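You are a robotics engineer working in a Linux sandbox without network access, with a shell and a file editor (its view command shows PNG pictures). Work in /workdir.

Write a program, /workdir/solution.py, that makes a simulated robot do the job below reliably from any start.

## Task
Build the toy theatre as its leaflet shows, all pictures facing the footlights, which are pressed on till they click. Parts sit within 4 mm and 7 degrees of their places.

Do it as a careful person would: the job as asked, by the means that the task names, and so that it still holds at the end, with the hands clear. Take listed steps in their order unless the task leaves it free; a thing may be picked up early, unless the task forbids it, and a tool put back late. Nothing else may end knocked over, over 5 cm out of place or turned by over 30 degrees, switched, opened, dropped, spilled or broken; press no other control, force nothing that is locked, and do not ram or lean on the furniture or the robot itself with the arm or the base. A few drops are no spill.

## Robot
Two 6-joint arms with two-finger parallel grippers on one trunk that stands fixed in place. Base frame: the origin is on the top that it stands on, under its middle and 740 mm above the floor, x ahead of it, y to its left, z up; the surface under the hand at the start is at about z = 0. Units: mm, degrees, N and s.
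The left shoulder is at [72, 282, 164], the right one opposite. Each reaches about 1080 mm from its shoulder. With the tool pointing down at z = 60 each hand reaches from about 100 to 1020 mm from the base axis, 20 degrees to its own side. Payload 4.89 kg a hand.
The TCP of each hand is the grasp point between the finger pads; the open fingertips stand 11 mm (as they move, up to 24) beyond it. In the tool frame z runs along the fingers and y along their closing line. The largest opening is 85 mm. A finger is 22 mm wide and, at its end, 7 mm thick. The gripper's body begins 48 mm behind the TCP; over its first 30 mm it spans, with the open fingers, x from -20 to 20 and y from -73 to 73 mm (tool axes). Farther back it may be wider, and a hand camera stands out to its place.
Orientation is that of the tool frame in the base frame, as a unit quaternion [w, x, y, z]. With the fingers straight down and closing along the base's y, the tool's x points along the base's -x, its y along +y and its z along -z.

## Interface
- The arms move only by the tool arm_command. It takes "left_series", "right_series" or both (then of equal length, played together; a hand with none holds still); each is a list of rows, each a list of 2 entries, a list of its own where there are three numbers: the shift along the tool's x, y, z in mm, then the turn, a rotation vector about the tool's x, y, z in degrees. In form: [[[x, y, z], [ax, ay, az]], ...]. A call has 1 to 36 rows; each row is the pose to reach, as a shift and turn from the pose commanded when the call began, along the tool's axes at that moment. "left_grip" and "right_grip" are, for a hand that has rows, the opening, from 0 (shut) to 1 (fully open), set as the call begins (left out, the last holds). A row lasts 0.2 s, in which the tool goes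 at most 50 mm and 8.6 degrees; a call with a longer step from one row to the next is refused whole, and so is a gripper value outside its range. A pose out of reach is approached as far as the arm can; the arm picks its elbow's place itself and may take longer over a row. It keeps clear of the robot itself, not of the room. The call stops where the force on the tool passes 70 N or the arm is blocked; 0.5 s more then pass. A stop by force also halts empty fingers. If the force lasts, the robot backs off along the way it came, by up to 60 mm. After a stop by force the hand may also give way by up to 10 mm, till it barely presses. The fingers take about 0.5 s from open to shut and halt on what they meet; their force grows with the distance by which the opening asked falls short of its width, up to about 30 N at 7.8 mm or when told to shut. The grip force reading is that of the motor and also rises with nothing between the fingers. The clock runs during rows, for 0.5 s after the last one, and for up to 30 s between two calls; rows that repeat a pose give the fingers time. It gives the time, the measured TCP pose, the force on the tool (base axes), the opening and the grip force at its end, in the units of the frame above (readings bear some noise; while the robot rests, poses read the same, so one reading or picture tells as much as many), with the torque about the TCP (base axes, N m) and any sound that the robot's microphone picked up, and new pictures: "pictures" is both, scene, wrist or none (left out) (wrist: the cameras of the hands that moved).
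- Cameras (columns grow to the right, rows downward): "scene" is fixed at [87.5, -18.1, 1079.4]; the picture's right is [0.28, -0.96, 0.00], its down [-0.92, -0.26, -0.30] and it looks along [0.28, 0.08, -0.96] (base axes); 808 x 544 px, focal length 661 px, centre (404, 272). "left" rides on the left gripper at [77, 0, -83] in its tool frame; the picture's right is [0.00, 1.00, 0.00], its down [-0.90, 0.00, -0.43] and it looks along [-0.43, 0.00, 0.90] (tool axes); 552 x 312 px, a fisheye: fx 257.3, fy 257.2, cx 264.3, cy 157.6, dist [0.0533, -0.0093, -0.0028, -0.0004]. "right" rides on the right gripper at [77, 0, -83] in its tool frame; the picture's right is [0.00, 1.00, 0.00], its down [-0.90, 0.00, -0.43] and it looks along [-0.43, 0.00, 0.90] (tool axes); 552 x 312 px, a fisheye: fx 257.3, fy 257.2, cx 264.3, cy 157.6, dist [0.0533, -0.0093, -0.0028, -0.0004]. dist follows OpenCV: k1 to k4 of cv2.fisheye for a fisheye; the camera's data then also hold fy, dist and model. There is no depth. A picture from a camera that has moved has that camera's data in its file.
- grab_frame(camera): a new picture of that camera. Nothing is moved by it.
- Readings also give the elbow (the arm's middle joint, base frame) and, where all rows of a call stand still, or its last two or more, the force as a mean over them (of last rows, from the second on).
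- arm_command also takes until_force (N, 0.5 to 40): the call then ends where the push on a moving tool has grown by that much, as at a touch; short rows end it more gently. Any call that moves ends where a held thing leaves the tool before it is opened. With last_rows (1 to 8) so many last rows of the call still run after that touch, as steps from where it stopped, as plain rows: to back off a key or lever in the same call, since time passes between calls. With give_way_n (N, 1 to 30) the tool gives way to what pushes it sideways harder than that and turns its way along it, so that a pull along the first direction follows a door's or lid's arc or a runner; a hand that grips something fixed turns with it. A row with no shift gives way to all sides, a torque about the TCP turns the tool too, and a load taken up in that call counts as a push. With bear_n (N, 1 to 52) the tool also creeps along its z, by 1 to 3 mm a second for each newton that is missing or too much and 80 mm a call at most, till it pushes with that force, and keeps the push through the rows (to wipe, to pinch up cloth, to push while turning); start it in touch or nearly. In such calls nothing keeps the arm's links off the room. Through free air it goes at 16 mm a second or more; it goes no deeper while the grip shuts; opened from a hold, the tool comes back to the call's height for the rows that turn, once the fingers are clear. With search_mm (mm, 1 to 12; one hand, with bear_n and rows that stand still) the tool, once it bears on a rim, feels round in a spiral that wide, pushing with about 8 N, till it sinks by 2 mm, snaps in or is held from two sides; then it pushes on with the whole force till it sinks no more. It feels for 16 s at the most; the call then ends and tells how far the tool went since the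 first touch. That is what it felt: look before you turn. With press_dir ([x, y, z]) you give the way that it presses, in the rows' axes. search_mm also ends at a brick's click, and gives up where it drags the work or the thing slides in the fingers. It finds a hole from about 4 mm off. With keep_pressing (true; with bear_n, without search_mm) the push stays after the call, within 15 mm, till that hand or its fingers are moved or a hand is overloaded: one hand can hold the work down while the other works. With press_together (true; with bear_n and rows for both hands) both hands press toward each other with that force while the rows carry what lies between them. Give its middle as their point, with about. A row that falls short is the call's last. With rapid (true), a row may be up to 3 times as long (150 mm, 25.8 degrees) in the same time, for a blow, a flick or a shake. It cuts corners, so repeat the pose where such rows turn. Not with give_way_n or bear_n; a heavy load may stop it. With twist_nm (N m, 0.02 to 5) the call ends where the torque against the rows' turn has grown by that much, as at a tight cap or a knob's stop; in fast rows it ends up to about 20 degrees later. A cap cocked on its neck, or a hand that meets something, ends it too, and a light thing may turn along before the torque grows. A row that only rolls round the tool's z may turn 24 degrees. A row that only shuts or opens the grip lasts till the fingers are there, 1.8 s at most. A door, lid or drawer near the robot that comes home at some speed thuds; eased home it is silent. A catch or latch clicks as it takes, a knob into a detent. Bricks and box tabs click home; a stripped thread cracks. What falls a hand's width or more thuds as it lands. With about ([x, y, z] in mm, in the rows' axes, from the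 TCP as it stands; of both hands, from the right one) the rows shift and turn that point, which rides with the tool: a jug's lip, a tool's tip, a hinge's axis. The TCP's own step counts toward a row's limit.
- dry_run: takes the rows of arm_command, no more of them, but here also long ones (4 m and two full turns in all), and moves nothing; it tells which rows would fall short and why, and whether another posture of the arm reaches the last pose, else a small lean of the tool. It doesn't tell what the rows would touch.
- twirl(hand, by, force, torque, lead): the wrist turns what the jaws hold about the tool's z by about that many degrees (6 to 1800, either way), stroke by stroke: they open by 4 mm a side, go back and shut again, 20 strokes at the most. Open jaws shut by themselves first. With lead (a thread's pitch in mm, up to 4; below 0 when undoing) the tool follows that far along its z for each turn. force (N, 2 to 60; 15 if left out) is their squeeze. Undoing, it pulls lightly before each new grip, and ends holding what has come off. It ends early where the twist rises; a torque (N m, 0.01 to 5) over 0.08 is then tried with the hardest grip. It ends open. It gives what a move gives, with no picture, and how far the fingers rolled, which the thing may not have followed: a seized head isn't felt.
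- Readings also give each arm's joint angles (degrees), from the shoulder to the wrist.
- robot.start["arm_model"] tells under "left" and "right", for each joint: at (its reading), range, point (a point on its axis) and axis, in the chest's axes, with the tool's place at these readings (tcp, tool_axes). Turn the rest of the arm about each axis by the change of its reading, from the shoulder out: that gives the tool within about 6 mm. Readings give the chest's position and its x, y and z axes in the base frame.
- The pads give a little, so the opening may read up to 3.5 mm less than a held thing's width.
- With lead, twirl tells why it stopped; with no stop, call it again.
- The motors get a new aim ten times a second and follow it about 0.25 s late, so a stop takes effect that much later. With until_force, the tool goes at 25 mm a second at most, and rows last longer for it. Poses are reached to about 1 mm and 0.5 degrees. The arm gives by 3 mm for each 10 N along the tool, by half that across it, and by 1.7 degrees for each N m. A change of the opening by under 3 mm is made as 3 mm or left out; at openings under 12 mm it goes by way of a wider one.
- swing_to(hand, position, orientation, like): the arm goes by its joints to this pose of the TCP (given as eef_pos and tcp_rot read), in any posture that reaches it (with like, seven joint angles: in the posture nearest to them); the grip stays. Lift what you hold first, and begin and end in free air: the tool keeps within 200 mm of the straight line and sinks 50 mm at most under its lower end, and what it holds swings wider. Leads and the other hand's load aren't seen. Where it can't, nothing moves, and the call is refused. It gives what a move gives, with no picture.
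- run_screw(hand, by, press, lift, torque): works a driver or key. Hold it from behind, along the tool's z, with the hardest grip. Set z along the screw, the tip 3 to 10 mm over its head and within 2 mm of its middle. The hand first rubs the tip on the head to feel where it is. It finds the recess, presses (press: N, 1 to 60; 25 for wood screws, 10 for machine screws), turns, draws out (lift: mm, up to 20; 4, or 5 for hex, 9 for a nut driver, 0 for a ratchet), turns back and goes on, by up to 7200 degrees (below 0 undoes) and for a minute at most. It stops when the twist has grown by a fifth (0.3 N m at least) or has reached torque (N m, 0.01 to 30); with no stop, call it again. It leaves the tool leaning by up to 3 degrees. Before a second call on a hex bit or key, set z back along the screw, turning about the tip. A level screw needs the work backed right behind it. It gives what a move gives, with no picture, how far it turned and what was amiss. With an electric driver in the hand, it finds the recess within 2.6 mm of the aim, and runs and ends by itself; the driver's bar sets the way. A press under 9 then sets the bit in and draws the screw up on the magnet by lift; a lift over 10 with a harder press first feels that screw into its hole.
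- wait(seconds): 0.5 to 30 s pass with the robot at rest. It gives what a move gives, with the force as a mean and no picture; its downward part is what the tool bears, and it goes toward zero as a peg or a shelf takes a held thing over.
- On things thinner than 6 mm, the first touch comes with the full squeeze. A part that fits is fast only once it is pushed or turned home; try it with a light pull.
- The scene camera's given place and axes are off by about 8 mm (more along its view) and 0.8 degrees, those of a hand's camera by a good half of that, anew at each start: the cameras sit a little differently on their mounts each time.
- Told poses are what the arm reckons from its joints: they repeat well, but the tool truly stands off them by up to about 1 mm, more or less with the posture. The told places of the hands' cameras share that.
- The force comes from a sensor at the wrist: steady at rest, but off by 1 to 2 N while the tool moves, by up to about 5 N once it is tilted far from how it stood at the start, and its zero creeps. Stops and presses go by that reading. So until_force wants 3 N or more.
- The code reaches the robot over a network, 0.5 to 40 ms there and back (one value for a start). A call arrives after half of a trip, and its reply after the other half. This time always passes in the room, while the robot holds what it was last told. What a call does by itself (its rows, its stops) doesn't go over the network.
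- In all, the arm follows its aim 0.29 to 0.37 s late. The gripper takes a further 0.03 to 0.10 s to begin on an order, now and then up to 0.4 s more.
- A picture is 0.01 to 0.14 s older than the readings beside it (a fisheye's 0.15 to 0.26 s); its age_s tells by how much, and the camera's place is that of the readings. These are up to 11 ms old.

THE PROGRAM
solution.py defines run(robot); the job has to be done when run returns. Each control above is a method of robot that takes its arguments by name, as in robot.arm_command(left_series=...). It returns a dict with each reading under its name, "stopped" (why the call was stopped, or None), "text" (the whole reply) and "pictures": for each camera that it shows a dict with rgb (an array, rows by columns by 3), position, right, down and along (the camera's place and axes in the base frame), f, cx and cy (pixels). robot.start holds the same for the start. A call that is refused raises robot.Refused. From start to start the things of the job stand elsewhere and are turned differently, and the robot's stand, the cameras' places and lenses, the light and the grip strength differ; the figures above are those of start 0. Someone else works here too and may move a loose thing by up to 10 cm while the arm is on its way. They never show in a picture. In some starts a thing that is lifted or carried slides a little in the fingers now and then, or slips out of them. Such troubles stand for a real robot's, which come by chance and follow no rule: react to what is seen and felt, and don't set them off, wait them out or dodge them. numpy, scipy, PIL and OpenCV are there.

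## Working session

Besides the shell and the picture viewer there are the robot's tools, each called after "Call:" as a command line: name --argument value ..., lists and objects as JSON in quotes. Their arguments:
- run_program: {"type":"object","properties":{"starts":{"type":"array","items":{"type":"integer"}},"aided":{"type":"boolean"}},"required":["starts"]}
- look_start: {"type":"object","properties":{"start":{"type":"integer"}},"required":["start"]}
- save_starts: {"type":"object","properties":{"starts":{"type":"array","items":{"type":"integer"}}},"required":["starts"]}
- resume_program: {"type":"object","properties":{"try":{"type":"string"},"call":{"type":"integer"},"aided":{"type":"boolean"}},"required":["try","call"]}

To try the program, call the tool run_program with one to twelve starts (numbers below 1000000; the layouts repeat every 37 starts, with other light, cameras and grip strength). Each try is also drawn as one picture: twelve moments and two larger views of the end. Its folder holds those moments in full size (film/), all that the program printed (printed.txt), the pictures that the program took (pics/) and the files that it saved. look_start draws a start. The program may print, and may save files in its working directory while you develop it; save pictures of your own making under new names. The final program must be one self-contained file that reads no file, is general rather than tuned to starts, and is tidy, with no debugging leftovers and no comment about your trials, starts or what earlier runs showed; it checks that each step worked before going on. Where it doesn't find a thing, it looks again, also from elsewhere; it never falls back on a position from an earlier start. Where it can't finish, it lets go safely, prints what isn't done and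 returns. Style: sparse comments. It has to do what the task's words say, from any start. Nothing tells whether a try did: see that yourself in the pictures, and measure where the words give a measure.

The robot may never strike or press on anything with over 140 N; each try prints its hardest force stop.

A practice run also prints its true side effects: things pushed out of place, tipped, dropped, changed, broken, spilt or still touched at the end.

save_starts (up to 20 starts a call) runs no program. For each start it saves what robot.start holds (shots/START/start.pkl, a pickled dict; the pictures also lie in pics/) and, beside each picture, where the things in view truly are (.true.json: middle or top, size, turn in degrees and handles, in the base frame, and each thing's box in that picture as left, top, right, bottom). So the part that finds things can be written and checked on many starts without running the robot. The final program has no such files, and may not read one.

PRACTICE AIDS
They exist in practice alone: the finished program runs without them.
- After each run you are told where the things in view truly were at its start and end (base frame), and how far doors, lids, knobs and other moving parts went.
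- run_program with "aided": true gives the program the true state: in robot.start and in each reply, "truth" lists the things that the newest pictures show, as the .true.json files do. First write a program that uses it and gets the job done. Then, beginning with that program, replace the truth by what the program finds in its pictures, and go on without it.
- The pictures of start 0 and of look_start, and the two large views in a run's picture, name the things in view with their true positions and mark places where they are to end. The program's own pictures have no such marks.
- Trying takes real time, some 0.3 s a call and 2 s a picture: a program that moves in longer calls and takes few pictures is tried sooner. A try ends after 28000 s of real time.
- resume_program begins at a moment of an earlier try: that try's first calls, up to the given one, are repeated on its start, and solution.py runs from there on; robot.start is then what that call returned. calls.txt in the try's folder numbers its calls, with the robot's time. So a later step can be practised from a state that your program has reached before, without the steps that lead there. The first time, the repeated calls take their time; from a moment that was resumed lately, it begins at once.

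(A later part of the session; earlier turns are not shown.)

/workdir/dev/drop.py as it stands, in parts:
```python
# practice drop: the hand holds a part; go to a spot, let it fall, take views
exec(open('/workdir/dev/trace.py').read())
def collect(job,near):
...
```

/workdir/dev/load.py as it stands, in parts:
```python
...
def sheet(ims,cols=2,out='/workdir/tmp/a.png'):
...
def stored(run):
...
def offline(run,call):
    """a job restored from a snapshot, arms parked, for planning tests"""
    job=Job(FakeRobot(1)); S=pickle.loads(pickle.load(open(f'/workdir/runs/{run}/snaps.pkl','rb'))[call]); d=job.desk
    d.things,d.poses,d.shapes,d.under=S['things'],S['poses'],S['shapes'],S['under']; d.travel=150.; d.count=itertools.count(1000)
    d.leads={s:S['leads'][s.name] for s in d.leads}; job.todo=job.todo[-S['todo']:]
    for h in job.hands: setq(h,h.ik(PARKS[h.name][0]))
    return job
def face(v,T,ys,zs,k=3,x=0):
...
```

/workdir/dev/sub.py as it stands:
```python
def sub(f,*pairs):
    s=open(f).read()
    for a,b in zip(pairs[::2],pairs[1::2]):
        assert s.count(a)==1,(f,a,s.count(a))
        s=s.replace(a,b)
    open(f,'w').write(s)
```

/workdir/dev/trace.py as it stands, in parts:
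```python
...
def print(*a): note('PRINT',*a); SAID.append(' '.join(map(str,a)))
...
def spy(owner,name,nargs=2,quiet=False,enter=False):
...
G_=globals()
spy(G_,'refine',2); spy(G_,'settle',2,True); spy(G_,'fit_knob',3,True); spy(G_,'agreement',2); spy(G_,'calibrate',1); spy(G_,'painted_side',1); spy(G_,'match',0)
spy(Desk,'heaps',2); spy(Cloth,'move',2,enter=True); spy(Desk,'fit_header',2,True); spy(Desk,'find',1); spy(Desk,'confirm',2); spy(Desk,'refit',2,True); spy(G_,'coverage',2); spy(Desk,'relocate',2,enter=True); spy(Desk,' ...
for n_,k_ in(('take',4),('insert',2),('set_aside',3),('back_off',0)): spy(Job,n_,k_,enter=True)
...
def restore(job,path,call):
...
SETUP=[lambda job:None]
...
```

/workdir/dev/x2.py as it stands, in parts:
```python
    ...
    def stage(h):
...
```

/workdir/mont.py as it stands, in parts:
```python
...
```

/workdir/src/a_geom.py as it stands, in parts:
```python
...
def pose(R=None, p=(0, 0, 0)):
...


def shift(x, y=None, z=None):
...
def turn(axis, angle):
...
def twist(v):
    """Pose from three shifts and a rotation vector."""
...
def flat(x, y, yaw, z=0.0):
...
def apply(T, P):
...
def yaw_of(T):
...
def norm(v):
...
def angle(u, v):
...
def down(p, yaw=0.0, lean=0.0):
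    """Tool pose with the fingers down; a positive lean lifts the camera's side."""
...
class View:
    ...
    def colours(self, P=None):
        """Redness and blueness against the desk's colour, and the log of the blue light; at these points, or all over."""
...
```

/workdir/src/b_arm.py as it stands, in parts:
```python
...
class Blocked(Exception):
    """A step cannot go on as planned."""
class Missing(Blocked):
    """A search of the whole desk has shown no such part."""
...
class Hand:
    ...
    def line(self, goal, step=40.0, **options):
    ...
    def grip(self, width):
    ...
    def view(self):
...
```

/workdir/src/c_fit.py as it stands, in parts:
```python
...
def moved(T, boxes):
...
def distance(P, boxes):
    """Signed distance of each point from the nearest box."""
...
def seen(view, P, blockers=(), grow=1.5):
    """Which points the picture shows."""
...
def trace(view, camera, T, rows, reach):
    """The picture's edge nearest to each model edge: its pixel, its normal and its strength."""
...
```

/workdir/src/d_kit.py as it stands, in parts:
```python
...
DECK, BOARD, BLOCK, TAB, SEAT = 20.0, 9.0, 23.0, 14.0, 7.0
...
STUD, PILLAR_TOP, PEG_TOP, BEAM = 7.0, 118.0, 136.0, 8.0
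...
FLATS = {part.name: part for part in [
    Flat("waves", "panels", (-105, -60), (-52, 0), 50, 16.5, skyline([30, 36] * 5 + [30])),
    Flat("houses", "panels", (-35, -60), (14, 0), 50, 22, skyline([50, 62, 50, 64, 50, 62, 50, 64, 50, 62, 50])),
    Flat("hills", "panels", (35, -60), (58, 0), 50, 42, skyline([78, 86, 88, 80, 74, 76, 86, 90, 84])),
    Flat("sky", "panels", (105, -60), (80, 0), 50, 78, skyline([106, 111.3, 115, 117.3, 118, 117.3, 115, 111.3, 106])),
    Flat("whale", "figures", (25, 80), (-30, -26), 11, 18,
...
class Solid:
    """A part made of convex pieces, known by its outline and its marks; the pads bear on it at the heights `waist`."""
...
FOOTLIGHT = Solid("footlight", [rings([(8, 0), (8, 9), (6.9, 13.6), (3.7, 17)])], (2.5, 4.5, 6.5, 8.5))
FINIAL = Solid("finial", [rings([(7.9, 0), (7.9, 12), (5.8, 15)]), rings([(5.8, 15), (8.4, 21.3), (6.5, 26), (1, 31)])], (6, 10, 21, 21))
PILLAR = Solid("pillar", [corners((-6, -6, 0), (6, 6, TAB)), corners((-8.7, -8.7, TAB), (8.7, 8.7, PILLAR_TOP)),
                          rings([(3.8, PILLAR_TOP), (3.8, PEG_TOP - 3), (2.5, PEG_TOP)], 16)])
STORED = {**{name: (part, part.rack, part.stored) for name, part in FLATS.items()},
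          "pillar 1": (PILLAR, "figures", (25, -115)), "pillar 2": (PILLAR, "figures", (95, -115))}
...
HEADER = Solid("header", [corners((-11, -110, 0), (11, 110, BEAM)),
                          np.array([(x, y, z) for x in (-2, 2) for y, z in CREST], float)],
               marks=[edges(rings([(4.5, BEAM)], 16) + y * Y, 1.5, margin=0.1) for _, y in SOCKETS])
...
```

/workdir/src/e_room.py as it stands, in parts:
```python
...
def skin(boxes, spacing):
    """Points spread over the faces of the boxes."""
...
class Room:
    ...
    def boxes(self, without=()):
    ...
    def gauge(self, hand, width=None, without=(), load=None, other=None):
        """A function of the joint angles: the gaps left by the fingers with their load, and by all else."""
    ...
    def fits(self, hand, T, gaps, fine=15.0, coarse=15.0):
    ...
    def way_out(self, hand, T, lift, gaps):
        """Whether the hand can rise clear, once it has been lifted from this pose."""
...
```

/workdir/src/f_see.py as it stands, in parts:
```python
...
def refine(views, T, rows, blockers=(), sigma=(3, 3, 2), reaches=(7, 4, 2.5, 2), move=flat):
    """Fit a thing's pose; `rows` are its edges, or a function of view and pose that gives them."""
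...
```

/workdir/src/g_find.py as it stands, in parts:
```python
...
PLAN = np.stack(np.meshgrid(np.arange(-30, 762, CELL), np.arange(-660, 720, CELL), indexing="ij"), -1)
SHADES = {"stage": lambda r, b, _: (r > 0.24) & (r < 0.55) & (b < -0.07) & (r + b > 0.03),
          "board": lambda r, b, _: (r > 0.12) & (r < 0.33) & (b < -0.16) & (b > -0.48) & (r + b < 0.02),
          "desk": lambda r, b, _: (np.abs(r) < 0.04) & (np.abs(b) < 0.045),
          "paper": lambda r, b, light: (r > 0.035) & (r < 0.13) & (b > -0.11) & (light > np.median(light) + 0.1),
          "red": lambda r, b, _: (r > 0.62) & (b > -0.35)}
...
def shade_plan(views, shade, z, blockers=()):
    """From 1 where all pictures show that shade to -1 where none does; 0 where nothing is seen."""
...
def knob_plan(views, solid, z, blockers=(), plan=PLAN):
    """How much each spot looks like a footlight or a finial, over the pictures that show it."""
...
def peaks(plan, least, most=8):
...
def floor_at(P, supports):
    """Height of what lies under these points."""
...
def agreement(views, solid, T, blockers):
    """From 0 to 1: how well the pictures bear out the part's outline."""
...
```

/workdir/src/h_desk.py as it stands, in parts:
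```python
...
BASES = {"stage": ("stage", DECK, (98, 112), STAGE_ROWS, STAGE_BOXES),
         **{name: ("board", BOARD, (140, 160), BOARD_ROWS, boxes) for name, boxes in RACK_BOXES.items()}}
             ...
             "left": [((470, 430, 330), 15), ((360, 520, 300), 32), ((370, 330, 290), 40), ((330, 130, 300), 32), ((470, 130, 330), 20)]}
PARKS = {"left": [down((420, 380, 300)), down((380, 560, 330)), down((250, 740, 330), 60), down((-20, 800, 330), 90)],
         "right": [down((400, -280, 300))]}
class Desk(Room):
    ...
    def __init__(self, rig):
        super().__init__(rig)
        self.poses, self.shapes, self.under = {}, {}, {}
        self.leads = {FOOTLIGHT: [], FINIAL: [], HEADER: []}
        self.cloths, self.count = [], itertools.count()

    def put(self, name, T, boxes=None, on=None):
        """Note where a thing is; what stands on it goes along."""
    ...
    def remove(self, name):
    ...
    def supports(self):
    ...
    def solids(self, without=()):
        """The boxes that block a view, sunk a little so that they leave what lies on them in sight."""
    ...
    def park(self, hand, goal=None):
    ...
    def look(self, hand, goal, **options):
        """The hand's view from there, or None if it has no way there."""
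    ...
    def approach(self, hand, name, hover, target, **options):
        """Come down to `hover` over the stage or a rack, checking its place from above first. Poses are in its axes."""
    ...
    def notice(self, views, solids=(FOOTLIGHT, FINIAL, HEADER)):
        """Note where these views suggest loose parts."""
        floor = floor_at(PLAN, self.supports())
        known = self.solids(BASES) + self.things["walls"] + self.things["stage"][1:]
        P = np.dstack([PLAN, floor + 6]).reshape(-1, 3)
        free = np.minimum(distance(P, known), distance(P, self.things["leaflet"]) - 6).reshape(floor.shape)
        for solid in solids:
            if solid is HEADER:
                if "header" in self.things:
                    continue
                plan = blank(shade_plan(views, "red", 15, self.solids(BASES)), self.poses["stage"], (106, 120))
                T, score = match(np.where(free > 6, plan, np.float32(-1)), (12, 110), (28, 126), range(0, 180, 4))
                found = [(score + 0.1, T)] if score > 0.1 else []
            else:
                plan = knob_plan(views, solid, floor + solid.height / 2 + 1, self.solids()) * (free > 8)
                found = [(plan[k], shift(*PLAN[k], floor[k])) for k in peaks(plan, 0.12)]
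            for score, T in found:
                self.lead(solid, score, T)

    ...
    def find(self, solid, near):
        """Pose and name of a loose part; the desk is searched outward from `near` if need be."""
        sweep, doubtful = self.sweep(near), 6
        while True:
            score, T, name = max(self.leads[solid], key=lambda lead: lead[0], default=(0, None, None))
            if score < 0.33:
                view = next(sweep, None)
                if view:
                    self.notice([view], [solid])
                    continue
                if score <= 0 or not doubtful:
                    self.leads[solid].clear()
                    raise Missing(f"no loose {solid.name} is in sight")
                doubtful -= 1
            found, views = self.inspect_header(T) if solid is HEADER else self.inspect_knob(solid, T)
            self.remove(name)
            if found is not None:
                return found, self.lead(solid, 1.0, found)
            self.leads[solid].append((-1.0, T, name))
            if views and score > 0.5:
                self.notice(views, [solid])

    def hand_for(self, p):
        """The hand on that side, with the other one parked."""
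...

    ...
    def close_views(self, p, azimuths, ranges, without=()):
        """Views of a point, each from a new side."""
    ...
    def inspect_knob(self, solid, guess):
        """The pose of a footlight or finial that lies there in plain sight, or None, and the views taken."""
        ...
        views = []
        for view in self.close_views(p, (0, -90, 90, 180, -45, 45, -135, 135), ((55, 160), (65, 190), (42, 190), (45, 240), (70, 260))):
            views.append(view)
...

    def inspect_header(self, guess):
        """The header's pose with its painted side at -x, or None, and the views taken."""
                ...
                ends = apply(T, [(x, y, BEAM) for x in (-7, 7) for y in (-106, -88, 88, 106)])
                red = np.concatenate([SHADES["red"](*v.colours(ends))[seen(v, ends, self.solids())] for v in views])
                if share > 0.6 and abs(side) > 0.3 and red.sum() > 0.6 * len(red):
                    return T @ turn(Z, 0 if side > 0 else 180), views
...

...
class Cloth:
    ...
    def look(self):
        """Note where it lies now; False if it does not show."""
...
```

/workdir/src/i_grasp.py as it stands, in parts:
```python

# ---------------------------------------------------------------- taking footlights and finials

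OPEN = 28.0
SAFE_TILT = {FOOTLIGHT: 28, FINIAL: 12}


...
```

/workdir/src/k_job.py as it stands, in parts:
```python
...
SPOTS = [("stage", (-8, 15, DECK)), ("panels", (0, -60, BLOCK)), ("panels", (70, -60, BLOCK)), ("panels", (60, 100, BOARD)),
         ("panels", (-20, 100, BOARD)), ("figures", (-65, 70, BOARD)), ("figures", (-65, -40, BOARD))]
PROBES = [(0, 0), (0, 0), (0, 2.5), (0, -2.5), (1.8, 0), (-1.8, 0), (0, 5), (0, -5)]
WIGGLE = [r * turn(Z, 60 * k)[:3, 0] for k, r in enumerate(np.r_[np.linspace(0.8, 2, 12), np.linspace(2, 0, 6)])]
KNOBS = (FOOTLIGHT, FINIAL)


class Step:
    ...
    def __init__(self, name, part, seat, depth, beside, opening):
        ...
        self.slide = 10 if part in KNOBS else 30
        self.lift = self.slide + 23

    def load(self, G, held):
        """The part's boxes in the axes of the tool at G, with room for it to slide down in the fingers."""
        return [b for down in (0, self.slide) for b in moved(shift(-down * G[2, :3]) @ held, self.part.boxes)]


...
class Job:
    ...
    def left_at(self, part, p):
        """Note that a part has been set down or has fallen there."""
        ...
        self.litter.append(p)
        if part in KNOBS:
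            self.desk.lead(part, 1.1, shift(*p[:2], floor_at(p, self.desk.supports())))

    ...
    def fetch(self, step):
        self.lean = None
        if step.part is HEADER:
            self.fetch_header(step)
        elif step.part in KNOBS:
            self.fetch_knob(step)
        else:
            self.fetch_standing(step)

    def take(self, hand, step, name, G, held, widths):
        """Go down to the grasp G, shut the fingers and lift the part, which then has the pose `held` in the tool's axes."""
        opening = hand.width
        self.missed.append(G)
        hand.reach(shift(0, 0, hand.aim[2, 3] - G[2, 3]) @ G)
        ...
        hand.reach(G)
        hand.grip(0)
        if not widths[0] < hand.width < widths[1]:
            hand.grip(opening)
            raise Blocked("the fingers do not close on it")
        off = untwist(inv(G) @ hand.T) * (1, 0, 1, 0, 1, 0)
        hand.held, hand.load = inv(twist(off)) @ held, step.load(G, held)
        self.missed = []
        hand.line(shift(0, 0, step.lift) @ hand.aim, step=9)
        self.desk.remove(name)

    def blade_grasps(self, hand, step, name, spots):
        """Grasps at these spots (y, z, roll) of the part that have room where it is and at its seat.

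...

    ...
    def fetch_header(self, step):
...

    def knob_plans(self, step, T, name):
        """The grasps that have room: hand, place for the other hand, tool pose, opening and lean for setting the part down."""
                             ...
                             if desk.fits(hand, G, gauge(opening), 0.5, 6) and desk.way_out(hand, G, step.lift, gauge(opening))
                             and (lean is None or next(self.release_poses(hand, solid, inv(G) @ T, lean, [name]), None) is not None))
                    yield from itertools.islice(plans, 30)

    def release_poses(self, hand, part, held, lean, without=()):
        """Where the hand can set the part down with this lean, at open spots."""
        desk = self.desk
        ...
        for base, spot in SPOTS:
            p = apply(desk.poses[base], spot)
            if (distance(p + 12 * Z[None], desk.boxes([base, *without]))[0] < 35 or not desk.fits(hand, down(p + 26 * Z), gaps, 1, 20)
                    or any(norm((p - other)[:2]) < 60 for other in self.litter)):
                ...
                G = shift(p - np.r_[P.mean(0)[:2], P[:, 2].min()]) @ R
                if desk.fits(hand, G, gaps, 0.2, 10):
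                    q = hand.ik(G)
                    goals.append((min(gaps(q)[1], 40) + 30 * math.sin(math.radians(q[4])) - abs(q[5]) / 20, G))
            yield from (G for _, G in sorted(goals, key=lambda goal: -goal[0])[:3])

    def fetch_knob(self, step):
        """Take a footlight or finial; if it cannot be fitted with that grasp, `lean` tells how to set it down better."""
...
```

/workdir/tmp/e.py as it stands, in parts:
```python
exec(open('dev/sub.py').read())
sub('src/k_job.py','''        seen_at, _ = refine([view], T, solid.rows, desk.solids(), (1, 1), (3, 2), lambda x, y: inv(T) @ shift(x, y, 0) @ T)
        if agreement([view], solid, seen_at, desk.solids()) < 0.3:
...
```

View /workdir/tmp/a.png

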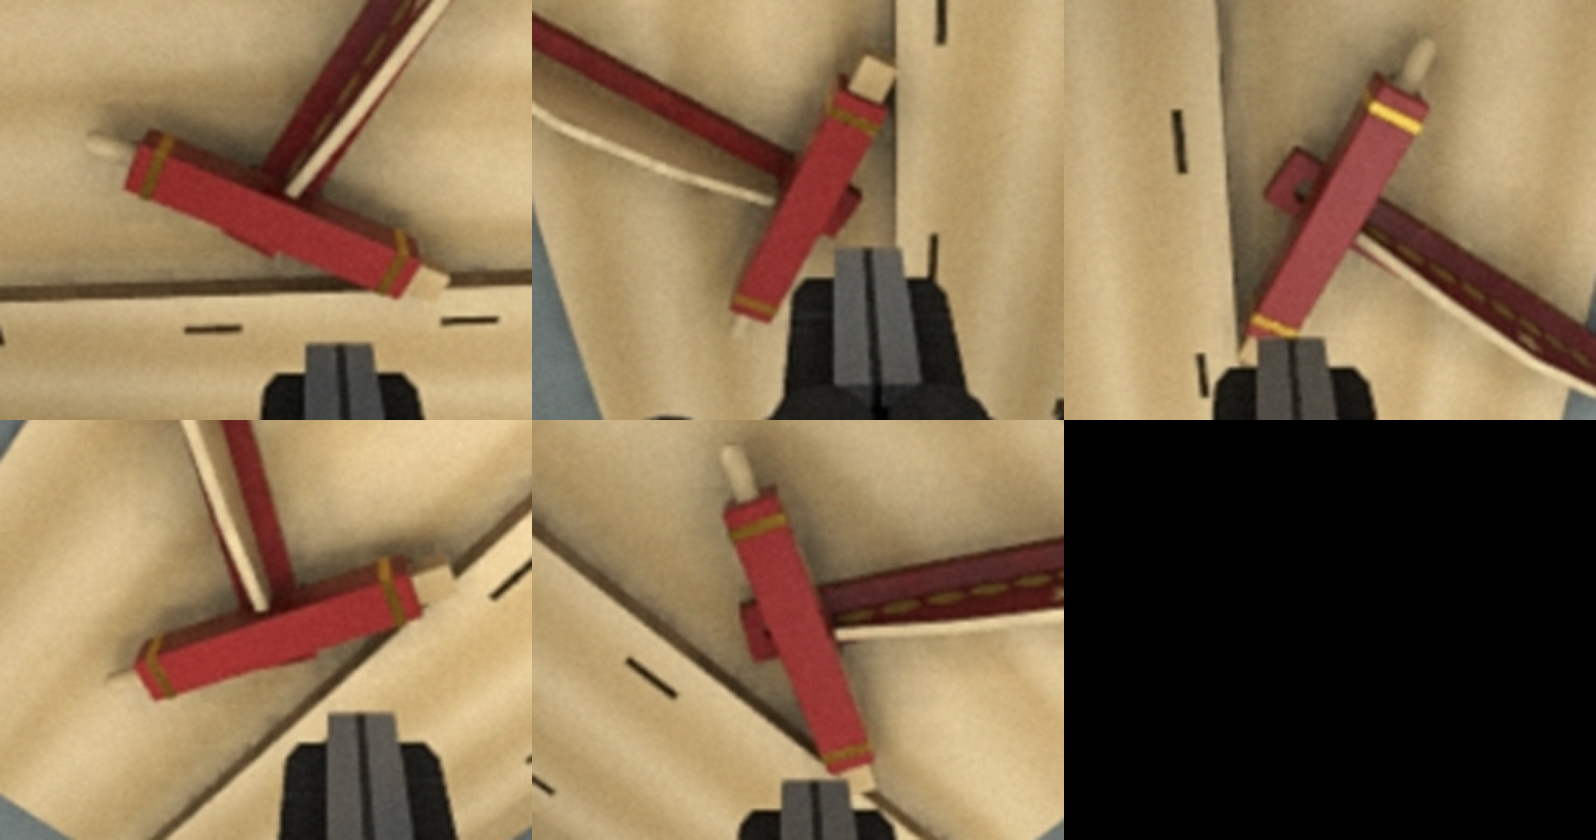

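```bash
cd /workdir && cat >> src/g_find.py <<'E'


def red_bar(views, near, blockers, known):
    """A pillar's rough pose, either way up, along the best bar of red near a point that is no known thing; or None."""
    steps = np.arange(-140, 141, 4.0)
    P = np.stack(np.meshgrid(near[0] + steps, near[1] + steps, np.arange(4, 160, 4.0)), -1).reshape(len(steps), -1, 3)
    red = np.array([SHADES["red"](*view.colours(P)) for view in views])
    P, red = P[red.sum(0) > 1], red[:, red.sum(0) > 1]
    shown = np.array([seen(view, P, blockers) for view in views])
    P = P[((shown & red).sum(0) > 1) & (red >= shown).all(0) & (distance(P, known) > 2)]
    if len(P) < 120:
        return None
    few = P[::len(P) // 400 + 1]
    D, best = few[:, None] - few, (-np.inf,)
    squares = (D * D).sum(2)
    for k in range(300):
        axis = (turn(Z, 137.5 * k) @ turn(Y, math.degrees(math.acos(k / 299))))[:3, 2]
        along = np.abs(D @ axis)
        close = squares - along ** 2 < 10 ** 2
        count = (close & (along < 54)).sum(1) - (close & (along > 62) & (along < 90)).sum(1)
        best = max(best, (count.max(), few[count.argmax()], axis), key=lambda option: option[0])
    _, middle, axis = best
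    for _ in range(3):
        Q = P[(np.linalg.norm(np.cross(P - middle, axis), axis=1) < 13) & (np.abs((P - middle) @ axis) < 62)]
        axis = np.linalg.eigh(np.cov(Q.T))[1][:, -1]
        middle = Q.mean(0) + axis * np.percentile((Q - Q.mean(0)) @ axis, (2, 98)).mean()
    return shift(middle) @ turn(Z, math.degrees(math.atan2(axis[1], axis[0]))) @ turn(Y, angle(axis, Z)) @ inv(PILLAR_MIDDLE)


def fit_pillar(views, guess, blockers):
    """The pillar's pose, how well its outline fits, and its lead over the pose that has it the other way up."""
    def fitted(T, reaches):
        T, _ = refine(views, T, PILLAR.rows, blockers, (4, 4, 5, 4, 4, 15), reaches, lambda *x: PILLAR_MIDDLE @ twist(x) @ inv(PILLAR_MIDDLE))
        return agreement(views, PILLAR, T, blockers), T

    _, T = max((fitted(fitted(guess @ shift(0, 0, z) @ turn(Z, roll), (7, 4))[1], (3, 2)) for z in (0, 8, -8) for roll in (0, 30, 60)),
               key=lambda fit: fit[0])
    (other, _), (fit, T) = sorted((fitted(T @ PILLAR_MIDDLE @ turn(X, a) @ inv(PILLAR_MIDDLE), (3, 2, 2)) for a in (0, 180)), key=lambda fit: fit[0])
    return T, fit, fit - other
E
python - <<'E'
exec(open('/workdir/dev/sub.py').read())
sub('src/d_kit.py','STORED = {','PILLAR_MIDDLE = shift(0, 0, (TAB + PILLAR_TOP) / 2)\nSTORED = {')
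E
cat > dev/p1.py <<'E'
exec(open('/workdir/dev/load.py').read())
import time
V=list(stored('029_start40').values()); job=offline('028_start40',274); d=job.desk; d.remove('pillar 2')
print([k for k in d.things])
for vs in ([0,1],[0,2],[1,2],[3,4],[0,1,2],[0,1,2,3,4]):
    views=[V[i] for i in vs]; t=time.time()
    G=red_bar(views,np.array([420,-245,0]),d.solids(),d.boxes()); t1=time.time()
    T,fit,lead=fit_pillar(views,G,d.solids())
    print(vs,apply(G,(0,0,66)).round(1),G[:3,2].round(2),apply(T,(0,0,68)).round(1),T[:3,2].round(3),T[2,:2].round(2),round(fit,2),round(lead,3),round(t1-t,1),round(time.time()-t1,1))
ims=[]
for v in V:
    ims.append(face(v,T@turn(Z,0),(-20,20),(-10,146),4,x=math.copysign(8.7,T[2,0])) if abs(T[2,0])>.7 else face(v,T@turn(Z,90),(-20,20),(-10,146),4,x=math.copysign(8.7,T[2,1])))
sheet(ims,5)
P=[]
for v,im in zip(V,ims):
    c=im[::-1,70:90].astype(float).mean(1); g=c[:,1]/c[:,2]; z=np.arange(len(g))/4-10
    k=np.flatnonzero(np.diff(g>.55)); print(z[k].round(1))
E
python dev/p1.py
```

```text
['post', 'stage', 'panels', 'figures', 'leaflet', 'walls', 'loose footlight 2', 'loose finial 8', 'loose finial 9', 'loose header 13', 'footlight 1', 'footlight 2', 'waves', 'whale', 'boat', 'houses', 'lighthouse', 'hills', 'clock tower', 'fir tree', 'sky', 'pillar 1']
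[0, 1] [ 351.6 -264.8   28.3] [-0.45 -0.89 -0.02] [ 350.3 -268.6   24.8] [-0.432 -0.902  0.01 ] [-1.   -0.01] 0.7 0.05 0.2 0.6
[0, 2] [ 349.8 -269.9   28.4] [-0.43 -0.9   0.1 ] [ 350.1 -268.1   25.7] [-0.428 -0.904 -0.001] [-1.    0.01] 0.79 0.079 0.1 0.6
[1, 2] [ 349.4 -268.8   22.4] [-0.44 -0.9  -0.01] [ 350.2 -268.1   25.9] [-0.429 -0.903 -0.006] [-1.    0.01] 0.74 0.056 0.1 0.5
[3, 4] [ 352.7 -264.8   27.2] [-0.44 -0.89  0.09] [ 350.7 -268.1   24.6] [-0.437 -0.899  0.026] [-1.    0.03] 0.78 0.064 0.2 0.6
[0, 1, 2] [ 351.  -267.5   30. ] [-0.42 -0.9   0.08] [ 350.2 -268.2   25.7] [-0.428 -0.904 -0.003] [-1.  0.] 0.74 0.066 0.2 0.8
[0, 1, 2, 3, 4] [ 351.6 -265.8   30.3] [-0.42 -0.91 -0.01] [ 350.2 -268.1   25.6] [-0.428 -0.904 -0.001] [-1.  0.] 0.75 0.066 0.3 1.4
[ 15.   20.5  23.8 108.8 111.8 117.8]
[ 13.8  20.8  24.  108.8 112.8 116.8]
[ 24.8 107.2 113.  118.5]
[ 14.8  21.   23.8 109.  112.2 117.5]
[ 15.5  20.2  24.  108.5 112.  118.5]
```

```bash
cd /workdir && python - <<'E'
exec(open('/workdir/dev/sub.py').read())
sub('src/h_desk.py',
'self.leads = {FOOTLIGHT: [], FINIAL: [], HEADER: []}','self.leads = {FOOTLIGHT: [], FINIAL: [], HEADER: [], PILLAR: []}',
'''PARKS = {''','''AROUND = (0, -90, 90, 180, -45, 45, -135, 135)
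PARKS = {''',
'''            else:
                plan = knob_plan(''','''            elif solid is PILLAR:
                red = shade_plan(views, "red", floor + 9, self.boxes(["walls", *BASES])) > 0
                plan = ndimage.gaussian_filter(1.0 * red * (free > 6), 4)
                found = [(plan[k], shift(*PLAN[k], floor[k])) for k in peaks(plan, 0.33, 3)]
            else:
                plan = knob_plan(''',
'''            found, views = self.inspect_header(T) if solid is HEADER else self.inspect_knob(solid, T)
            self.remove(name)
            if found is not None:
''','''            found, views = (self.inspect_header(T) if solid is HEADER else self.inspect_pillar(T, name) if solid is PILLAR
                            else self.inspect_knob(solid, T))
            self.remove(name)
            if found is not None:
                for _, _, other in [] if solid in KNOBS else list(self.leads[solid]):
                    self.remove(other)
''',
'''    def hand_for(self, p):''','''    def find_flat(self, part):
        """Look for a panel or figure that is not accounted for, at its slots in the rack and on the stage."""
        for base, place in ((part.rack, (*part.stored, BOARD)), ("stage", (*part.slot, SEAT))):
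            T = self.poses[base] @ shift(place)
            self.put(part.name, T, part.boxes, base)
            others = self.close_views(apply(T, (0, 0, 0.7 * part.height)), (0, 45, -45, 180), ((55, 200), (70, 260)), [part.name])
            views, solids = list(itertools.islice(others, 2)), self.solids([part.name])
            T, share = max((refine(views, T @ shift(x, 0, z), part.rows, solids, (2, 3, 2, 2, 2, 1), move=any_way)
                            for x, z in ((0, 0), (0, TAB), (5, TAB), (-5, TAB))), key=lambda fit: fit[1])
            if share > 0.5:
                return self.put(part.name, T, on=base)
            self.remove(part.name)
        raise Missing("it stands neither in its rack nor on the stage")

    def hand_for(self, p):''',
'''self.close_views(p, (0, -90, 90, 180, -45, 45, -135, 135), ((55, 160)''','''self.close_views(p, AROUND, ((55, 160)''',
'''    def inspect_header(self, guess):''','''    def inspect_pillar(self, guess, name):
        """The pose of a pillar that stands or lies near there, or None, and the views taken."""
        p, known = guess[:3, 3] + 25 * Z, self.boxes([other for other in self.things if other.startswith("loose pillar")])
        views = list(itertools.islice(self.close_views(p, AROUND, ((65, 300), (75, 300), (52, 350))), 3))
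        T = red_bar(views, p, self.solids(), known) if views else None
        if T is not None:
            self.put(name, T, PILLAR.boxes)
            for view in itertools.islice(self.close_views((T @ PILLAR_MIDDLE)[:3, 3], AROUND, ((58, 220), (70, 240), (45, 260))), 4):
                views.append(view)
                T, fit, lead = fit_pillar(views, T, self.solids())
                body, ends = (red_share(views, apply(T, np.outer(z, Z)), self.solids()) for z in (range(30, 104, 6), (1, 132)))
                if len(views) > 4 and fit > 0.55 and lead > 0.03 and body > 0.7 and ends < 0.4:
                    return T, views
        return None, views

    def inspect_header(self, guess):''',
'''                red = np.concatenate([SHADES["red"](*v.colours(ends))[seen(v, ends, self.solids())] for v in views])
                if share > 0.6 and abs(side) > 0.3 and red.sum() > 0.6 * len(red):''',
'''                if share > 0.6 and abs(side) > 0.3 and red_share(views, ends, self.solids()) > 0.6:''')
sub('src/g_find.py','''def red_bar(''','''def red_share(views, P, blockers):
    red = np.concatenate([SHADES["red"](*view.colours(P))[seen(view, P, blockers)] for view in views])
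    return red.sum() / max(len(red), 1)


def red_bar(''')
sub('src/d_kit.py','PILLAR = Solid(','KNOBS = (FOOTLIGHT, FINIAL)\nPILLAR = Solid(')
sub('src/k_job.py','KNOBS = (FOOTLIGHT, FINIAL)\n','',
'''    def load(self, G, held):
        """The part's boxes in the axes of the tool at G, with room for it to slide down in the fingers."""
        return [b for down in (0, self.slide) for b in moved(shift(-down * G[2, :3]) @ held, self.part.boxes)]''',
'''    def load(self, held):
        """The part's boxes in the tool's axes, with room for it to slide down in the fingers."""
        return [b for z in (0, -self.slide) for b in moved(held @ shift(0, 0, z), self.part.boxes)]''',
'''        if part in KNOBS:
            self.desk.lead(''','''        if part in (*KNOBS, PILLAR):
            self.desk.lead(''',
'''        if step.part is HEADER:
            self.fetch_header(step)
        elif step.part in KNOBS:
            self.fetch_knob(step)
        else:
            self.fetch_standing(step)
''','''        if step.part in KNOBS:
            self.fetch_knob(step)
        elif step.name in self.desk.poses:
            self.fetch_standing(step)
        elif step.name in FLATS:
            self.desk.find_flat(step.part)
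        else:
            self.fetch_loose(step)
''',
'''        hand.grip(0)
        if not widths[0] < hand.width < widths[1]:
            hand.grip(opening)
            raise Blocked("the fingers do not close on it")
''','''        hand.grip(0)
        if not widths[0] < hand.width < widths[1]:
            hand.grip(opening)
            if name in STORED:
                self.desk.remove(name)
            raise Blocked("the fingers do not close on it")
''',
'''step.load(G, held)
        self.missed = []
        hand.line(shift(0, 0, step.lift) @ hand.aim, step=9)
        self.desk.remove(name)
''','''step.load(held)
        self.missed = []
        self.desk.remove(name)
        hand.line(shift(0, 0, step.lift) @ hand.aim, step=9)
''')
s=open('src/k_job.py').read()
a=s.index('    def blade_grasps('); b=s.index('    def knob_plans(')
s=s[:a]+'''    def with_room(self, hand, step, name, grasps):
        """Those of the grasps that have room where the part is and at its seat."""
        desk = self.desk
        gaps = desk.gauge(hand, step.opening + 2, [name])
        for before, after in grasps:
            ends = desk.poses[name] @ before, desk.poses["stage"] @ step.seat @ after
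            if all(desk.fits(hand, G, gaps, 0, 3) for G in ends):
                loaded = desk.gauge(hand, step.opening, [name], load=step.load(inv(after)))
                if all(desk.way_out(hand, G, step.lift, loaded) for G in ends):
                    yield before, after

    def fetch_standing(self, step):
        """Take a panel, figure or pillar from its rack, or from the stage."""
        desk, part = self.desk, step.part
        base = desk.under[step.name]
        z = 80 if part is PILLAR else part.grasp
        along = (0, 22, -22, 40, -40) if base == "panels" else (0,)
        for hand in self.hands[::-1 if base == "figures" else 1]:
            desk.park(self.rig.other(hand))
            for G, _ in self.with_room(hand, step, step.name, blade_grasps(hand, [(y, z, 0) for y in along])):
                target = inv(desk.poses[base]) @ desk.poses[step.name] @ G
                if desk.approach(hand, base, shift(0, 0, part.height - z + 20) @ target, target, grip=step.opening + 2):
                    return self.take(hand, step, step.name, desk.poses[step.name] @ G, inv(G), step.widths)
        raise Blocked("no hand can take it from its rack")

    def fetch_loose(self, step):
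        """Take the header, or a pillar that has fallen."""
        desk, part = self.desk, step.part
        T, name = desk.find(part, self.near)
        self.near, first = T[:3, 3], desk.hand_for(T[:3, 3])
        for hand in (first, self.rig.other(first)):
            desk.park(self.rig.other(hand))
            for G, after in self.with_room(hand, step, name, blade_grasps(hand, CREST_SPOTS) if part is HEADER else pillar_grasps()):
                view = desk.look(hand, shift(0, 0, max(55, part.height * T[2, 2] - 60)) @ T @ G, then=[T @ G], grip=step.opening + 2)
                if view:
                    level = pose(T[:3, :3])
                    T, share = refine([view], T, part.rows, desk.solids(), (2, 2, 1), (4, 2.5, 2), lambda *x: inv(level) @ flat(*x) @ level)
                    if share < 0.45:
                        raise Blocked("it is not where it was")
                    return self.take(hand, step, name, T @ G, inv(after), step.widths)
        raise Blocked("no hand can take it where it lies")

'''+s[b:]
s=s.replace('''        self.lift = self.slide + 23
''','''        self.lift = self.slide + 23
        self.widths = {PILLAR: (15, 21), HEADER: (2.5, 6.5)}.get(part, (1.5, 5))
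''')
open('src/k_job.py','w').write(s)
sub('src/i_grasp.py','''# ---------------------------------------------------------------- taking footlights and finials

OPEN = 28.0
SAFE_TILT = {FOOTLIGHT: 28, FINIAL: 12}
''','''# ---------------------------------------------------------------- grasps

OPEN = 28.0
SAFE_TILT = {FOOTLIGHT: 28, FINIAL: 12}
CREST_SPOTS = [(y, 11 + abs(roll) / 4, roll) for roll in (0, 10, -10, 17, -17) for y in (0, 25, -25)]


def blade_grasps(hand, spots):
    """Ways to take a part by its faces at these spots (y, z, roll).

    Each is the tool's pose in the part's axes before and after the fingers shut, which rights a rolled part."""
    options = itertools.product(spots, (0, 12, -12, 24, -24), (-90, 90) if hand.name == "left" else (90, -90))
    for (y, z, roll), lean, yaw in sorted(options, key=lambda o: abs(o[0][0]) / 2 + 1.5 * abs(o[0][2]) + o[1] ** 2 / 14):
        yield [shift(0, y, z + abs(lean) / 5) @ turn(Y, a) @ down((0, 0, 0), yaw, lean) @ shift(0, 0, -24) for a in (roll, 0)]


def pillar_grasps():
    """The like for a pillar, whose four sides are the same."""
    options = itertools.product((80, 95, 66), (0, 15, -15, -30, -40, -50, -60, 30, 40, 50, 60), (0, 3, 6), (0, 15, -15, 30, -30))
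    for z, lean, out, roll in sorted(options, key=lambda o: abs(o[0] - 80) + abs(o[1]) / 2 + 5 * o[2] + abs(o[3])):
        if z > 70 or abs(lean) > 35:
            G = shift(0, 0, z) @ down((0, 0, 0), 0, lean) @ shift(0, 0, -24 - out)
            for side, seat_side in itertools.product(range(0, 360, 90), repeat=2):
                yield turn(Z, side + roll) @ G, turn(Z, seat_side) @ G
''')
sub('dev/trace.py',"d.leads={s:S['leads'][s.name] for s in d.leads}","d.leads={s:S['leads'].get(s.name,[]) for s in d.leads}",
"spy(Desk,'heaps',2);","spy(G_,'fit_pillar',0,True); spy(G_,'red_bar',0); spy(G_,'red_share',0); spy(Desk,'find_flat',1,enter=True); spy(Desk,'heaps',2);")
sub('dev/load.py',"d.leads={s:S['leads'][s.name] for s in d.leads}","d.leads={s:S['leads'].get(s.name,[]) for s in d.leads}")
E
cat > dev/p2.py <<'E'
exec(open('/workdir/dev/load.py').read())
import time,multiprocessing as mp
def case(seed):
    rng=np.random.default_rng(seed)
    run,call=[('028_start40',274),('027_start37',274),('028_start40',254),('027_start37',256)][seed%4]
    job=offline(run,call); d=job.desk; step=job.todo[0]; d.remove(step.name)
    a,b=d.poses['figures'][:2,3]+(40,-80),(d.poses['stage']@step.seat)[:2,3]
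    while True:
        p=a+(b-a)*rng.uniform(0,.8)+rng.normal(0,50,2); yaw=rng.uniform(-180,180)
        T=flat(*p,yaw)@turn(Y,90)@inv(PILLAR_MIDDLE); P=apply(T,skin(PILLAR.boxes[1:2],8)); f=floor_at(P,d.supports())
        if (f==f.max()).mean()<.6: continue
        T=shift(0,0,f.max()+8.7)@T
        if distance(apply(T,skin(PILLAR.boxes,8)),d.boxes()).min()>-.1: break
    name=d.lead(PILLAR,1.0,T); t=time.time(); res=None
    for hand in job.hands[::-1]:
        for G,after in job.with_room(hand,step,name,pillar_grasps()):
            res=f"{hand.name} z{(G@shift(0,0,24))[2,3]:.0f} rel{angle(G[:3,2],-Z):.0f} cam{'up' if (T@G)[2,0]>0 else 'dn'} seat{yaw_of(after@shift(0,0,0))+180:.0f}"; break
        if res: break
    return f"{seed} {step.name} p{p.round()} peg{yaw:.0f} z{f.max():.0f}: {res} {time.time()-t:.0f}s"
with mp.Pool(4) as P:
    for r in P.map(case,range(40)): print(r)
E
nproc; OMP_NUM_THREADS=1 python dev/p2.py
```

```text
2
0 pillar 2 p[ 301. -123.] peg-28 z9: right z80 rel40 camup seat360 1s
1 pillar 2 p[314. -14.] peg173 z9: right z80 rel40 camup seat90 0s
2 pillar 1 p[ 331. -158.] peg48 z9: right z80 rel60 camup seat90 4s
3 pillar 1 p[ 292. -197.] peg30 z9: right z80 rel40 camup seat90 1s
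4 pillar 2 p[ 346. -237.] peg-117 z9: None 21s
5 pillar 2 p[ 429. -265.] peg-164 z23: right z66 rel60 camup seat90 1s
6 pillar 1 p[ 449. -267.] peg-45 z23: right z80 rel60 camup seat90 2s
7 pillar 1 p[ 341. -132.] peg116 z9: right z80 rel50 camup seat90 2s
8 pillar 2 p[ 312. -342.] peg104 z9: right z80 rel50 camup seat90 1s
9 pillar 2 p[ 323. -134.] peg100 z9: right z80 rel40 camup seat90 1s
10 pillar 1 p[ 309. -305.] peg146 z9: right z82 rel60 camup seat90 5s
11 pillar 1 p[ 482. -140.] peg-170 z23: right z80 rel40 camup seat90 0s
12 pillar 2 p[ 440. -256.] peg-115 z23: right z80 rel40 camup seat360 1s
13 pillar 2 p[ 440. -141.] peg-179 z23: right z80 rel40 camup seat90 0s
14 pillar 1 p[ 409. -369.] peg-72 z23: None 31s
15 pillar 1 p[ 420. -104.] peg124 z23: right z80 rel50 camup seat90 2s
16 pillar 2 p[ 326. -175.] peg109 z9: right z80 rel50 camup seat90 2s
17 pillar 2 p[331. -84.] peg-47 z9: right z80 rel40 camup seat90 1s
18 pillar 1 p[ 318. -161.] peg-150 z9: right z68 rel60 camdn seat270 4s
19 pillar 1 p[424. -67.] peg-158 z23: right z80 rel40 camup seat90 0s
20 pillar 2 p[ 444. -216.] peg8 z23: right z80 rel50 camup seat90 2s
21 pillar 2 p[ 304. -146.] peg-140 z9: left z80 rel50 camup seat90 7s
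22 pillar 1 p[ 286. -244.] peg149 z9: None 34s
23 pillar 1 p[332. -57.] peg56 z9: right z80 rel60 camup seat90 2s
24 pillar 2 p[ 340. -187.] peg87 z9: right z80 rel50 camup seat90 3s
25 pillar 2 p[ 477. -197.] peg103 z23: right z80 rel50 camup seat90 2s
26 pillar 1 p[ 279. -236.] peg146 z9: right z80 rel40 camup seat360 0s
27 pillar 1 p[ 327. -161.] peg-115 z9: left z95 rel60 camup seat90 17s
28 pillar 2 p[ 457. -342.] peg162 z23: right z80 rel50 camup seat90 0s
29 pillar 2 p[ 427. -247.] peg-85 z23: None 19s
30 pillar 1 p[ 429. -308.] peg33 z23: right z80 rel40 camup seat360 1s
31 pillar 1 p[ 436. -200.] peg-169 z23: right z80 rel50 camdn seat360 0s
32 pillar 2 p[ 436. -316.] peg-64 z23: right z82 rel60 camup seat180 13s
33 pillar 2 p[ 342. -119.] peg-88 z9: right z80 rel60 camup seat90 2s
34 pillar 1 p[300. -94.] peg180 z0: None 35s
35 pillar 1 p[424. -63.] peg161 z23: right z80 rel40 camup seat90 0s
36 pillar 2 p[ 397. -258.] peg-33 z23: right z80 rel40 camup seat360 1s
37 pillar 2 p[ 311. -155.] peg73 z9: right z80 rel40 camup seat90 1s
38 pillar 1 p[ 467. -237.] peg61 z23: right z80 rel40 camup seat360 1s
39 pillar 1 p[329. -71.] peg-7 z9: right z80 rel40 camup seat90 1s
```

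```bash
cd /workdir && python - <<'E'
exec(open('/workdir/dev/sub.py').read())
sub('src/i_grasp.py','''def pillar_grasps():
    """The like for a pillar, whose four sides are the same."""
    options = itertools.product((80, 95, 66), (0, 15, -15, -30, -40, -50, -60, 30, 40, 50, 60), (0, 3, 6), (0, 15, -15, 30, -30))
    for z, lean, out, roll in sorted(options, key=lambda o: abs(o[0] - 80) + abs(o[1]) / 2 + 5 * o[2] + abs(o[3])):
        if z > 70 or abs(lean) > 35:
            G = shift(0, 0, z) @ down((0, 0, 0), 0, lean) @ shift(0, 0, -24 - out)
            for side, seat_side in itertools.product(range(0, 360, 90), repeat=2):
                yield turn(Z, side + roll) @ G, turn(Z, seat_side) @ G
''','''def pillar_grasps(aside):
    """The like for a pillar, whose four sides are the same: from its peg's end to fit it, or square across it to move it aside."""
    sides = range(0, 360, 90)
    heights, leans = ((66, 45, 87, 26, 106), (-90, 90)) if aside else ((80, 95, 66), (0, 15, -15, -30, -40, -50, -60, 30, 40, 50, 60))
    options = itertools.product(heights, leans, (-5, 0, 4) if aside else (0, 3, 6), (0, 15, -15, 30, -30))
    for z, lean, out, roll in sorted(options, key=lambda o: abs(o[0] - heights[0]) + abs(o[1]) / 2 + 5 * o[2] + abs(o[3])):
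        if z > 70 or abs(lean) > 35:
            G = shift(0, 0, z) @ down((0, 0, 0), 0, lean) @ shift(0, 0, -24 - out)
            for side, seat_side in itertools.product(sides, sides[:1] if aside else sides):
                yield turn(Z, side + roll) @ G, turn(Z, seat_side) @ G
''')
sub('src/k_job.py','''    def with_room(self, hand, step, name, grasps):
        """Those of the grasps that have room where the part is and at its seat."""''',
'''    def with_room(self, hand, step, name, grasps, aside=False):
        """Those of the grasps that have room where the part is and at its seat, or else at some spot aside."""''',
'''            ends = desk.poses[name] @ before, desk.poses["stage"] @ step.seat @ after
''','''            ends = [desk.poses[name] @ before] + [desk.poses["stage"] @ step.seat @ after] * (not aside)
''',
'''                if all(desk.way_out(hand, G, step.lift, loaded) for G in ends):
''','''                if all(desk.way_out(hand, G, step.lift, loaded) for G in ends) and (not aside or self.can_release(hand, step, name, inv(after), 0)):
''',
'''        for hand in (first, self.rig.other(first)):
            desk.park(self.rig.other(hand))
            for G, after in self.with_room(hand, step, name, blade_grasps(hand, CREST_SPOTS) if part is HEADER else pillar_grasps()):
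''','''        for aside, hand in itertools.product((False,) if part is HEADER else (False, True), (first, self.rig.other(first))):
            desk.park(self.rig.other(hand))
            grasps = blade_grasps(hand, CREST_SPOTS) if part is HEADER else pillar_grasps(aside)
            for G, after in self.with_room(hand, step, name, grasps, aside):
''',
'''                        raise Blocked("it is not where it was")
                    return self.take(hand, step, name, T @ G''','''                        raise Blocked("it is not where it was")
                    self.lean = 0 if aside else None
                    return self.take(hand, step, name, T @ G''',
'''(lean is None or next(self.release_poses(hand, solid, inv(G) @ T, lean, [name]), None) is not None))''',
'''(lean is None or self.can_release(hand, step, name, inv(G) @ T, lean)))''',
'''    def release_poses(self''','''    def can_release(self, hand, step, name, held, lean):
        return next(self.release_poses(hand, step.part, held, lean, [name]), None) is not None

    def release_poses(self''',
'''                if desk.fits(hand, G, gaps, 0.2, 10):
                    q = hand.ik(G)
                    goals.append((min(gaps(q)[1], 40) + 30 * math.sin(math.radians(q[4])) - abs(q[5]) / 20, G))
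''','''                if desk.fits(hand, G, gaps, 0.2, 10) and distance(apply(G @ held, skin(part.boxes, 12)), others).min() > 8:
                    q, facing = hand.ik(G), -100 * (G @ held)[0, 2] * (part is PILLAR)
                    goals.append((min(gaps(q)[1], 40) + 30 * math.sin(math.radians(q[4])) - abs(q[5]) / 20 + facing, G))
''',
'''            p = apply(desk.poses[base], spot)
            if (distance(p + 12 * Z[None], desk.boxes([base, *without]))[0] < 35 or''','''            p, others = apply(desk.poses[base], spot), desk.boxes([base, *without])
            if (distance(p + 12 * Z[None], others)[0] < 35 or''',
'''("figures", (-65, -40, BOARD))]''','''("figures", (-65, -40, BOARD)), ("figures", (60, 0, BLOCK))]''',
'''"""Where the hand can set the part down with this lean, at open spots."""''','''"""Where the hand can set the part down with this lean, at open spots; a pillar with its peg toward the robot."""''')
s=open('dev/p2.py').read()
a=s.index("    for hand in job.hands[::-1]:"); b=s.index("with mp.Pool")
s=s[:a]+'''    out=[]
    for again in range(3):
        res=None
        for aside,hand in itertools.product((False,True),job.hands[::-1] if T[1,3]<d.poses['stage'][1,3]-110 else job.hands):
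            for G,after in job.with_room(hand,step,name,pillar_grasps(aside),aside):
                res=f"{hand.name} z{(G@shift(0,0,24))[2,3]:.0f} rel{angle(G[:3,2],-Z):.0f}"; break
            if res: break
        out.append(res)
        if not res or not aside: break
        T=next(job.release_poses(hand,PILLAR,inv(after),0,[name]))@inv(after); d.remove(name); name=d.lead(PILLAR,1.0,T); job.litter.append(apply(T,(0,0,68)))
        out.append((apply(T,(0,0,68)).round(),T[:3,2].round(1)))
    return f"{seed} {step.name} p{p.round()} peg{yaw:.0f} z{f.max():.0f}: {out} {time.time()-t:.0f}s"
with mp.Pool(2) as P:
    for r in P.map(case,(4,14,22,29,34)): print(r)
'''
open('dev/p2.py','w').write(s)
E
OMP_NUM_THREADS=1 python dev/p2.py
cat > solution.py <<'E'
exec(open('/workdir/dev/trace.py').read())
def setup(job):
    restore(job,'/workdir/runs/028_start40',274); job.desk.remove('pillar 2')
    for h in job.hands: h.aim=h.T
    job.left_at(PILLAR,np.array([450.2,-245.1,285]))
    do=job.do; job.todo=job.todo[:2]
SETUP[0]=setup
E
```

```text
4 pillar 2 p[ 346. -237.] peg-117 z9: ['right z66 rel90', (array([ 346., -335.,   18.]), array([-0.9,  0.5,  0. ])), 'right z82 rel60'] 12s
14 pillar 1 p[ 409. -369.] peg-72 z23: ['right z66 rel90', (array([ 346., -335.,   18.]), array([-0.9,  0.5,  0. ])), 'right z82 rel60'] 17s
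22 pillar 1 p[ 286. -244.] peg149 z9: ['right z66 rel90', (array([ 346., -335.,   18.]), array([-0.9,  0.5,  0. ])), 'right z82 rel60'] 20s
29 pillar 2 p[ 427. -247.] peg-85 z23: ['right z66 rel90', (array([ 363., -101.,   18.]), array([-1.,  0.,  0.])), 'right z80 rel40'] 12s
34 pillar 1 p[300. -94.] peg180 z0: ['right z66 rel90', (array([ 346., -335.,   18.]), array([-0.9,  0.5,  0. ])), 'right z82 rel60'] 33s
```

Call:
resume_program --try "028_start40" --call 344

```text
start 40: the program ran to its end; ended at 1246 s after 264 calls; force stops 0; side effects: none; picture: runs/030_start40/film.png
truly, at the start (base frame, mm): theatre stage middle [358.0, 44.0, 14.0], turned -94.0 degrees; waves panel middle [291.0, 279.0, 27.0], turned -90.0 degrees; sailing boat figure middle [403.0, -293.0, 44.0], turned -88.0 degrees; whale figure middle [400.0, -194.0, 37.0], turned -88.0 degrees; lighthouse figure middle [471.0, -231.0, 58.0], turned -88.0 degrees; houses panel middle [361.0, 279.0, 41.0], turned -90.0 degrees; fir tree figure middle [473.0, -301.0, 59.0], turned -88.0 degrees; clock tower figure middle [469.0, -161.0, 60.0], turned -88.0 degrees; hills panel middle [431.0, 279.0, 54.0], turned -90.0 degrees; sky panel middle [503.0, 279.0, 68.0], turned -90.0 degrees; pillar middle [406.0, -388.0, 77.0], turned -88.0 degrees; finial middle [203.0, 356.0, 16.0], turned -9.0 degrees; pillar middle [476.0, -386.0, 77.0], turned -88.0 degrees; finial middle [222.0, 475.0, 16.0], turned 34.0 degrees; theatre header middle [277.0, -220.0, 30.0], turned -33.0 degrees; footlight middle [154.0, 324.0, 9.0], turned 163.0 degrees
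truly, at the end (base frame, mm): theatre stage middle [358.0, 43.0, 14.0], turned -94.0 degrees; waves panel middle [306.0, 47.0, 25.0], turned -94.0 degrees; sailing boat figure middle [332.0, 85.0, 42.0], turned -94.0 degrees; whale figure middle [326.0, 19.0, 35.0], turned -94.0 degrees; lighthouse figure middle [348.0, -20.0, 56.0], turned -94.0 degrees; houses panel middle [371.0, 42.0, 39.0], turned -94.0 degrees; fir tree figure middle [395.0, 100.0, 57.0], turned -94.0 degrees; clock tower figure middle [394.0, 46.0, 58.0], turned -94.0 degrees; hills panel middle [418.0, 39.0, 52.0], turned -94.0 degrees; sky panel middle [434.0, 38.0, 66.0], turned -94.0 degrees; pillar middle [286.0, 146.0, 75.0], turned -93.0 degrees; finial middle [203.0, 356.0, 16.0], turned -9.0 degrees; pillar middle [273.0, -50.0, 75.0], turned -94.0 degrees; finial middle [222.0, 475.0, 16.0], turned 34.0 degrees; theatre header middle [280.0, 48.0, 146.0], turned -94.0 degrees; footlight middle [280.0, 88.0, 29.0], turned -66.0 degrees
ht hand was stopped on its way: stopped in row 19 (right hand): the held thing left the tool; the commanded pose is now the measured one | The theatre is built.
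```

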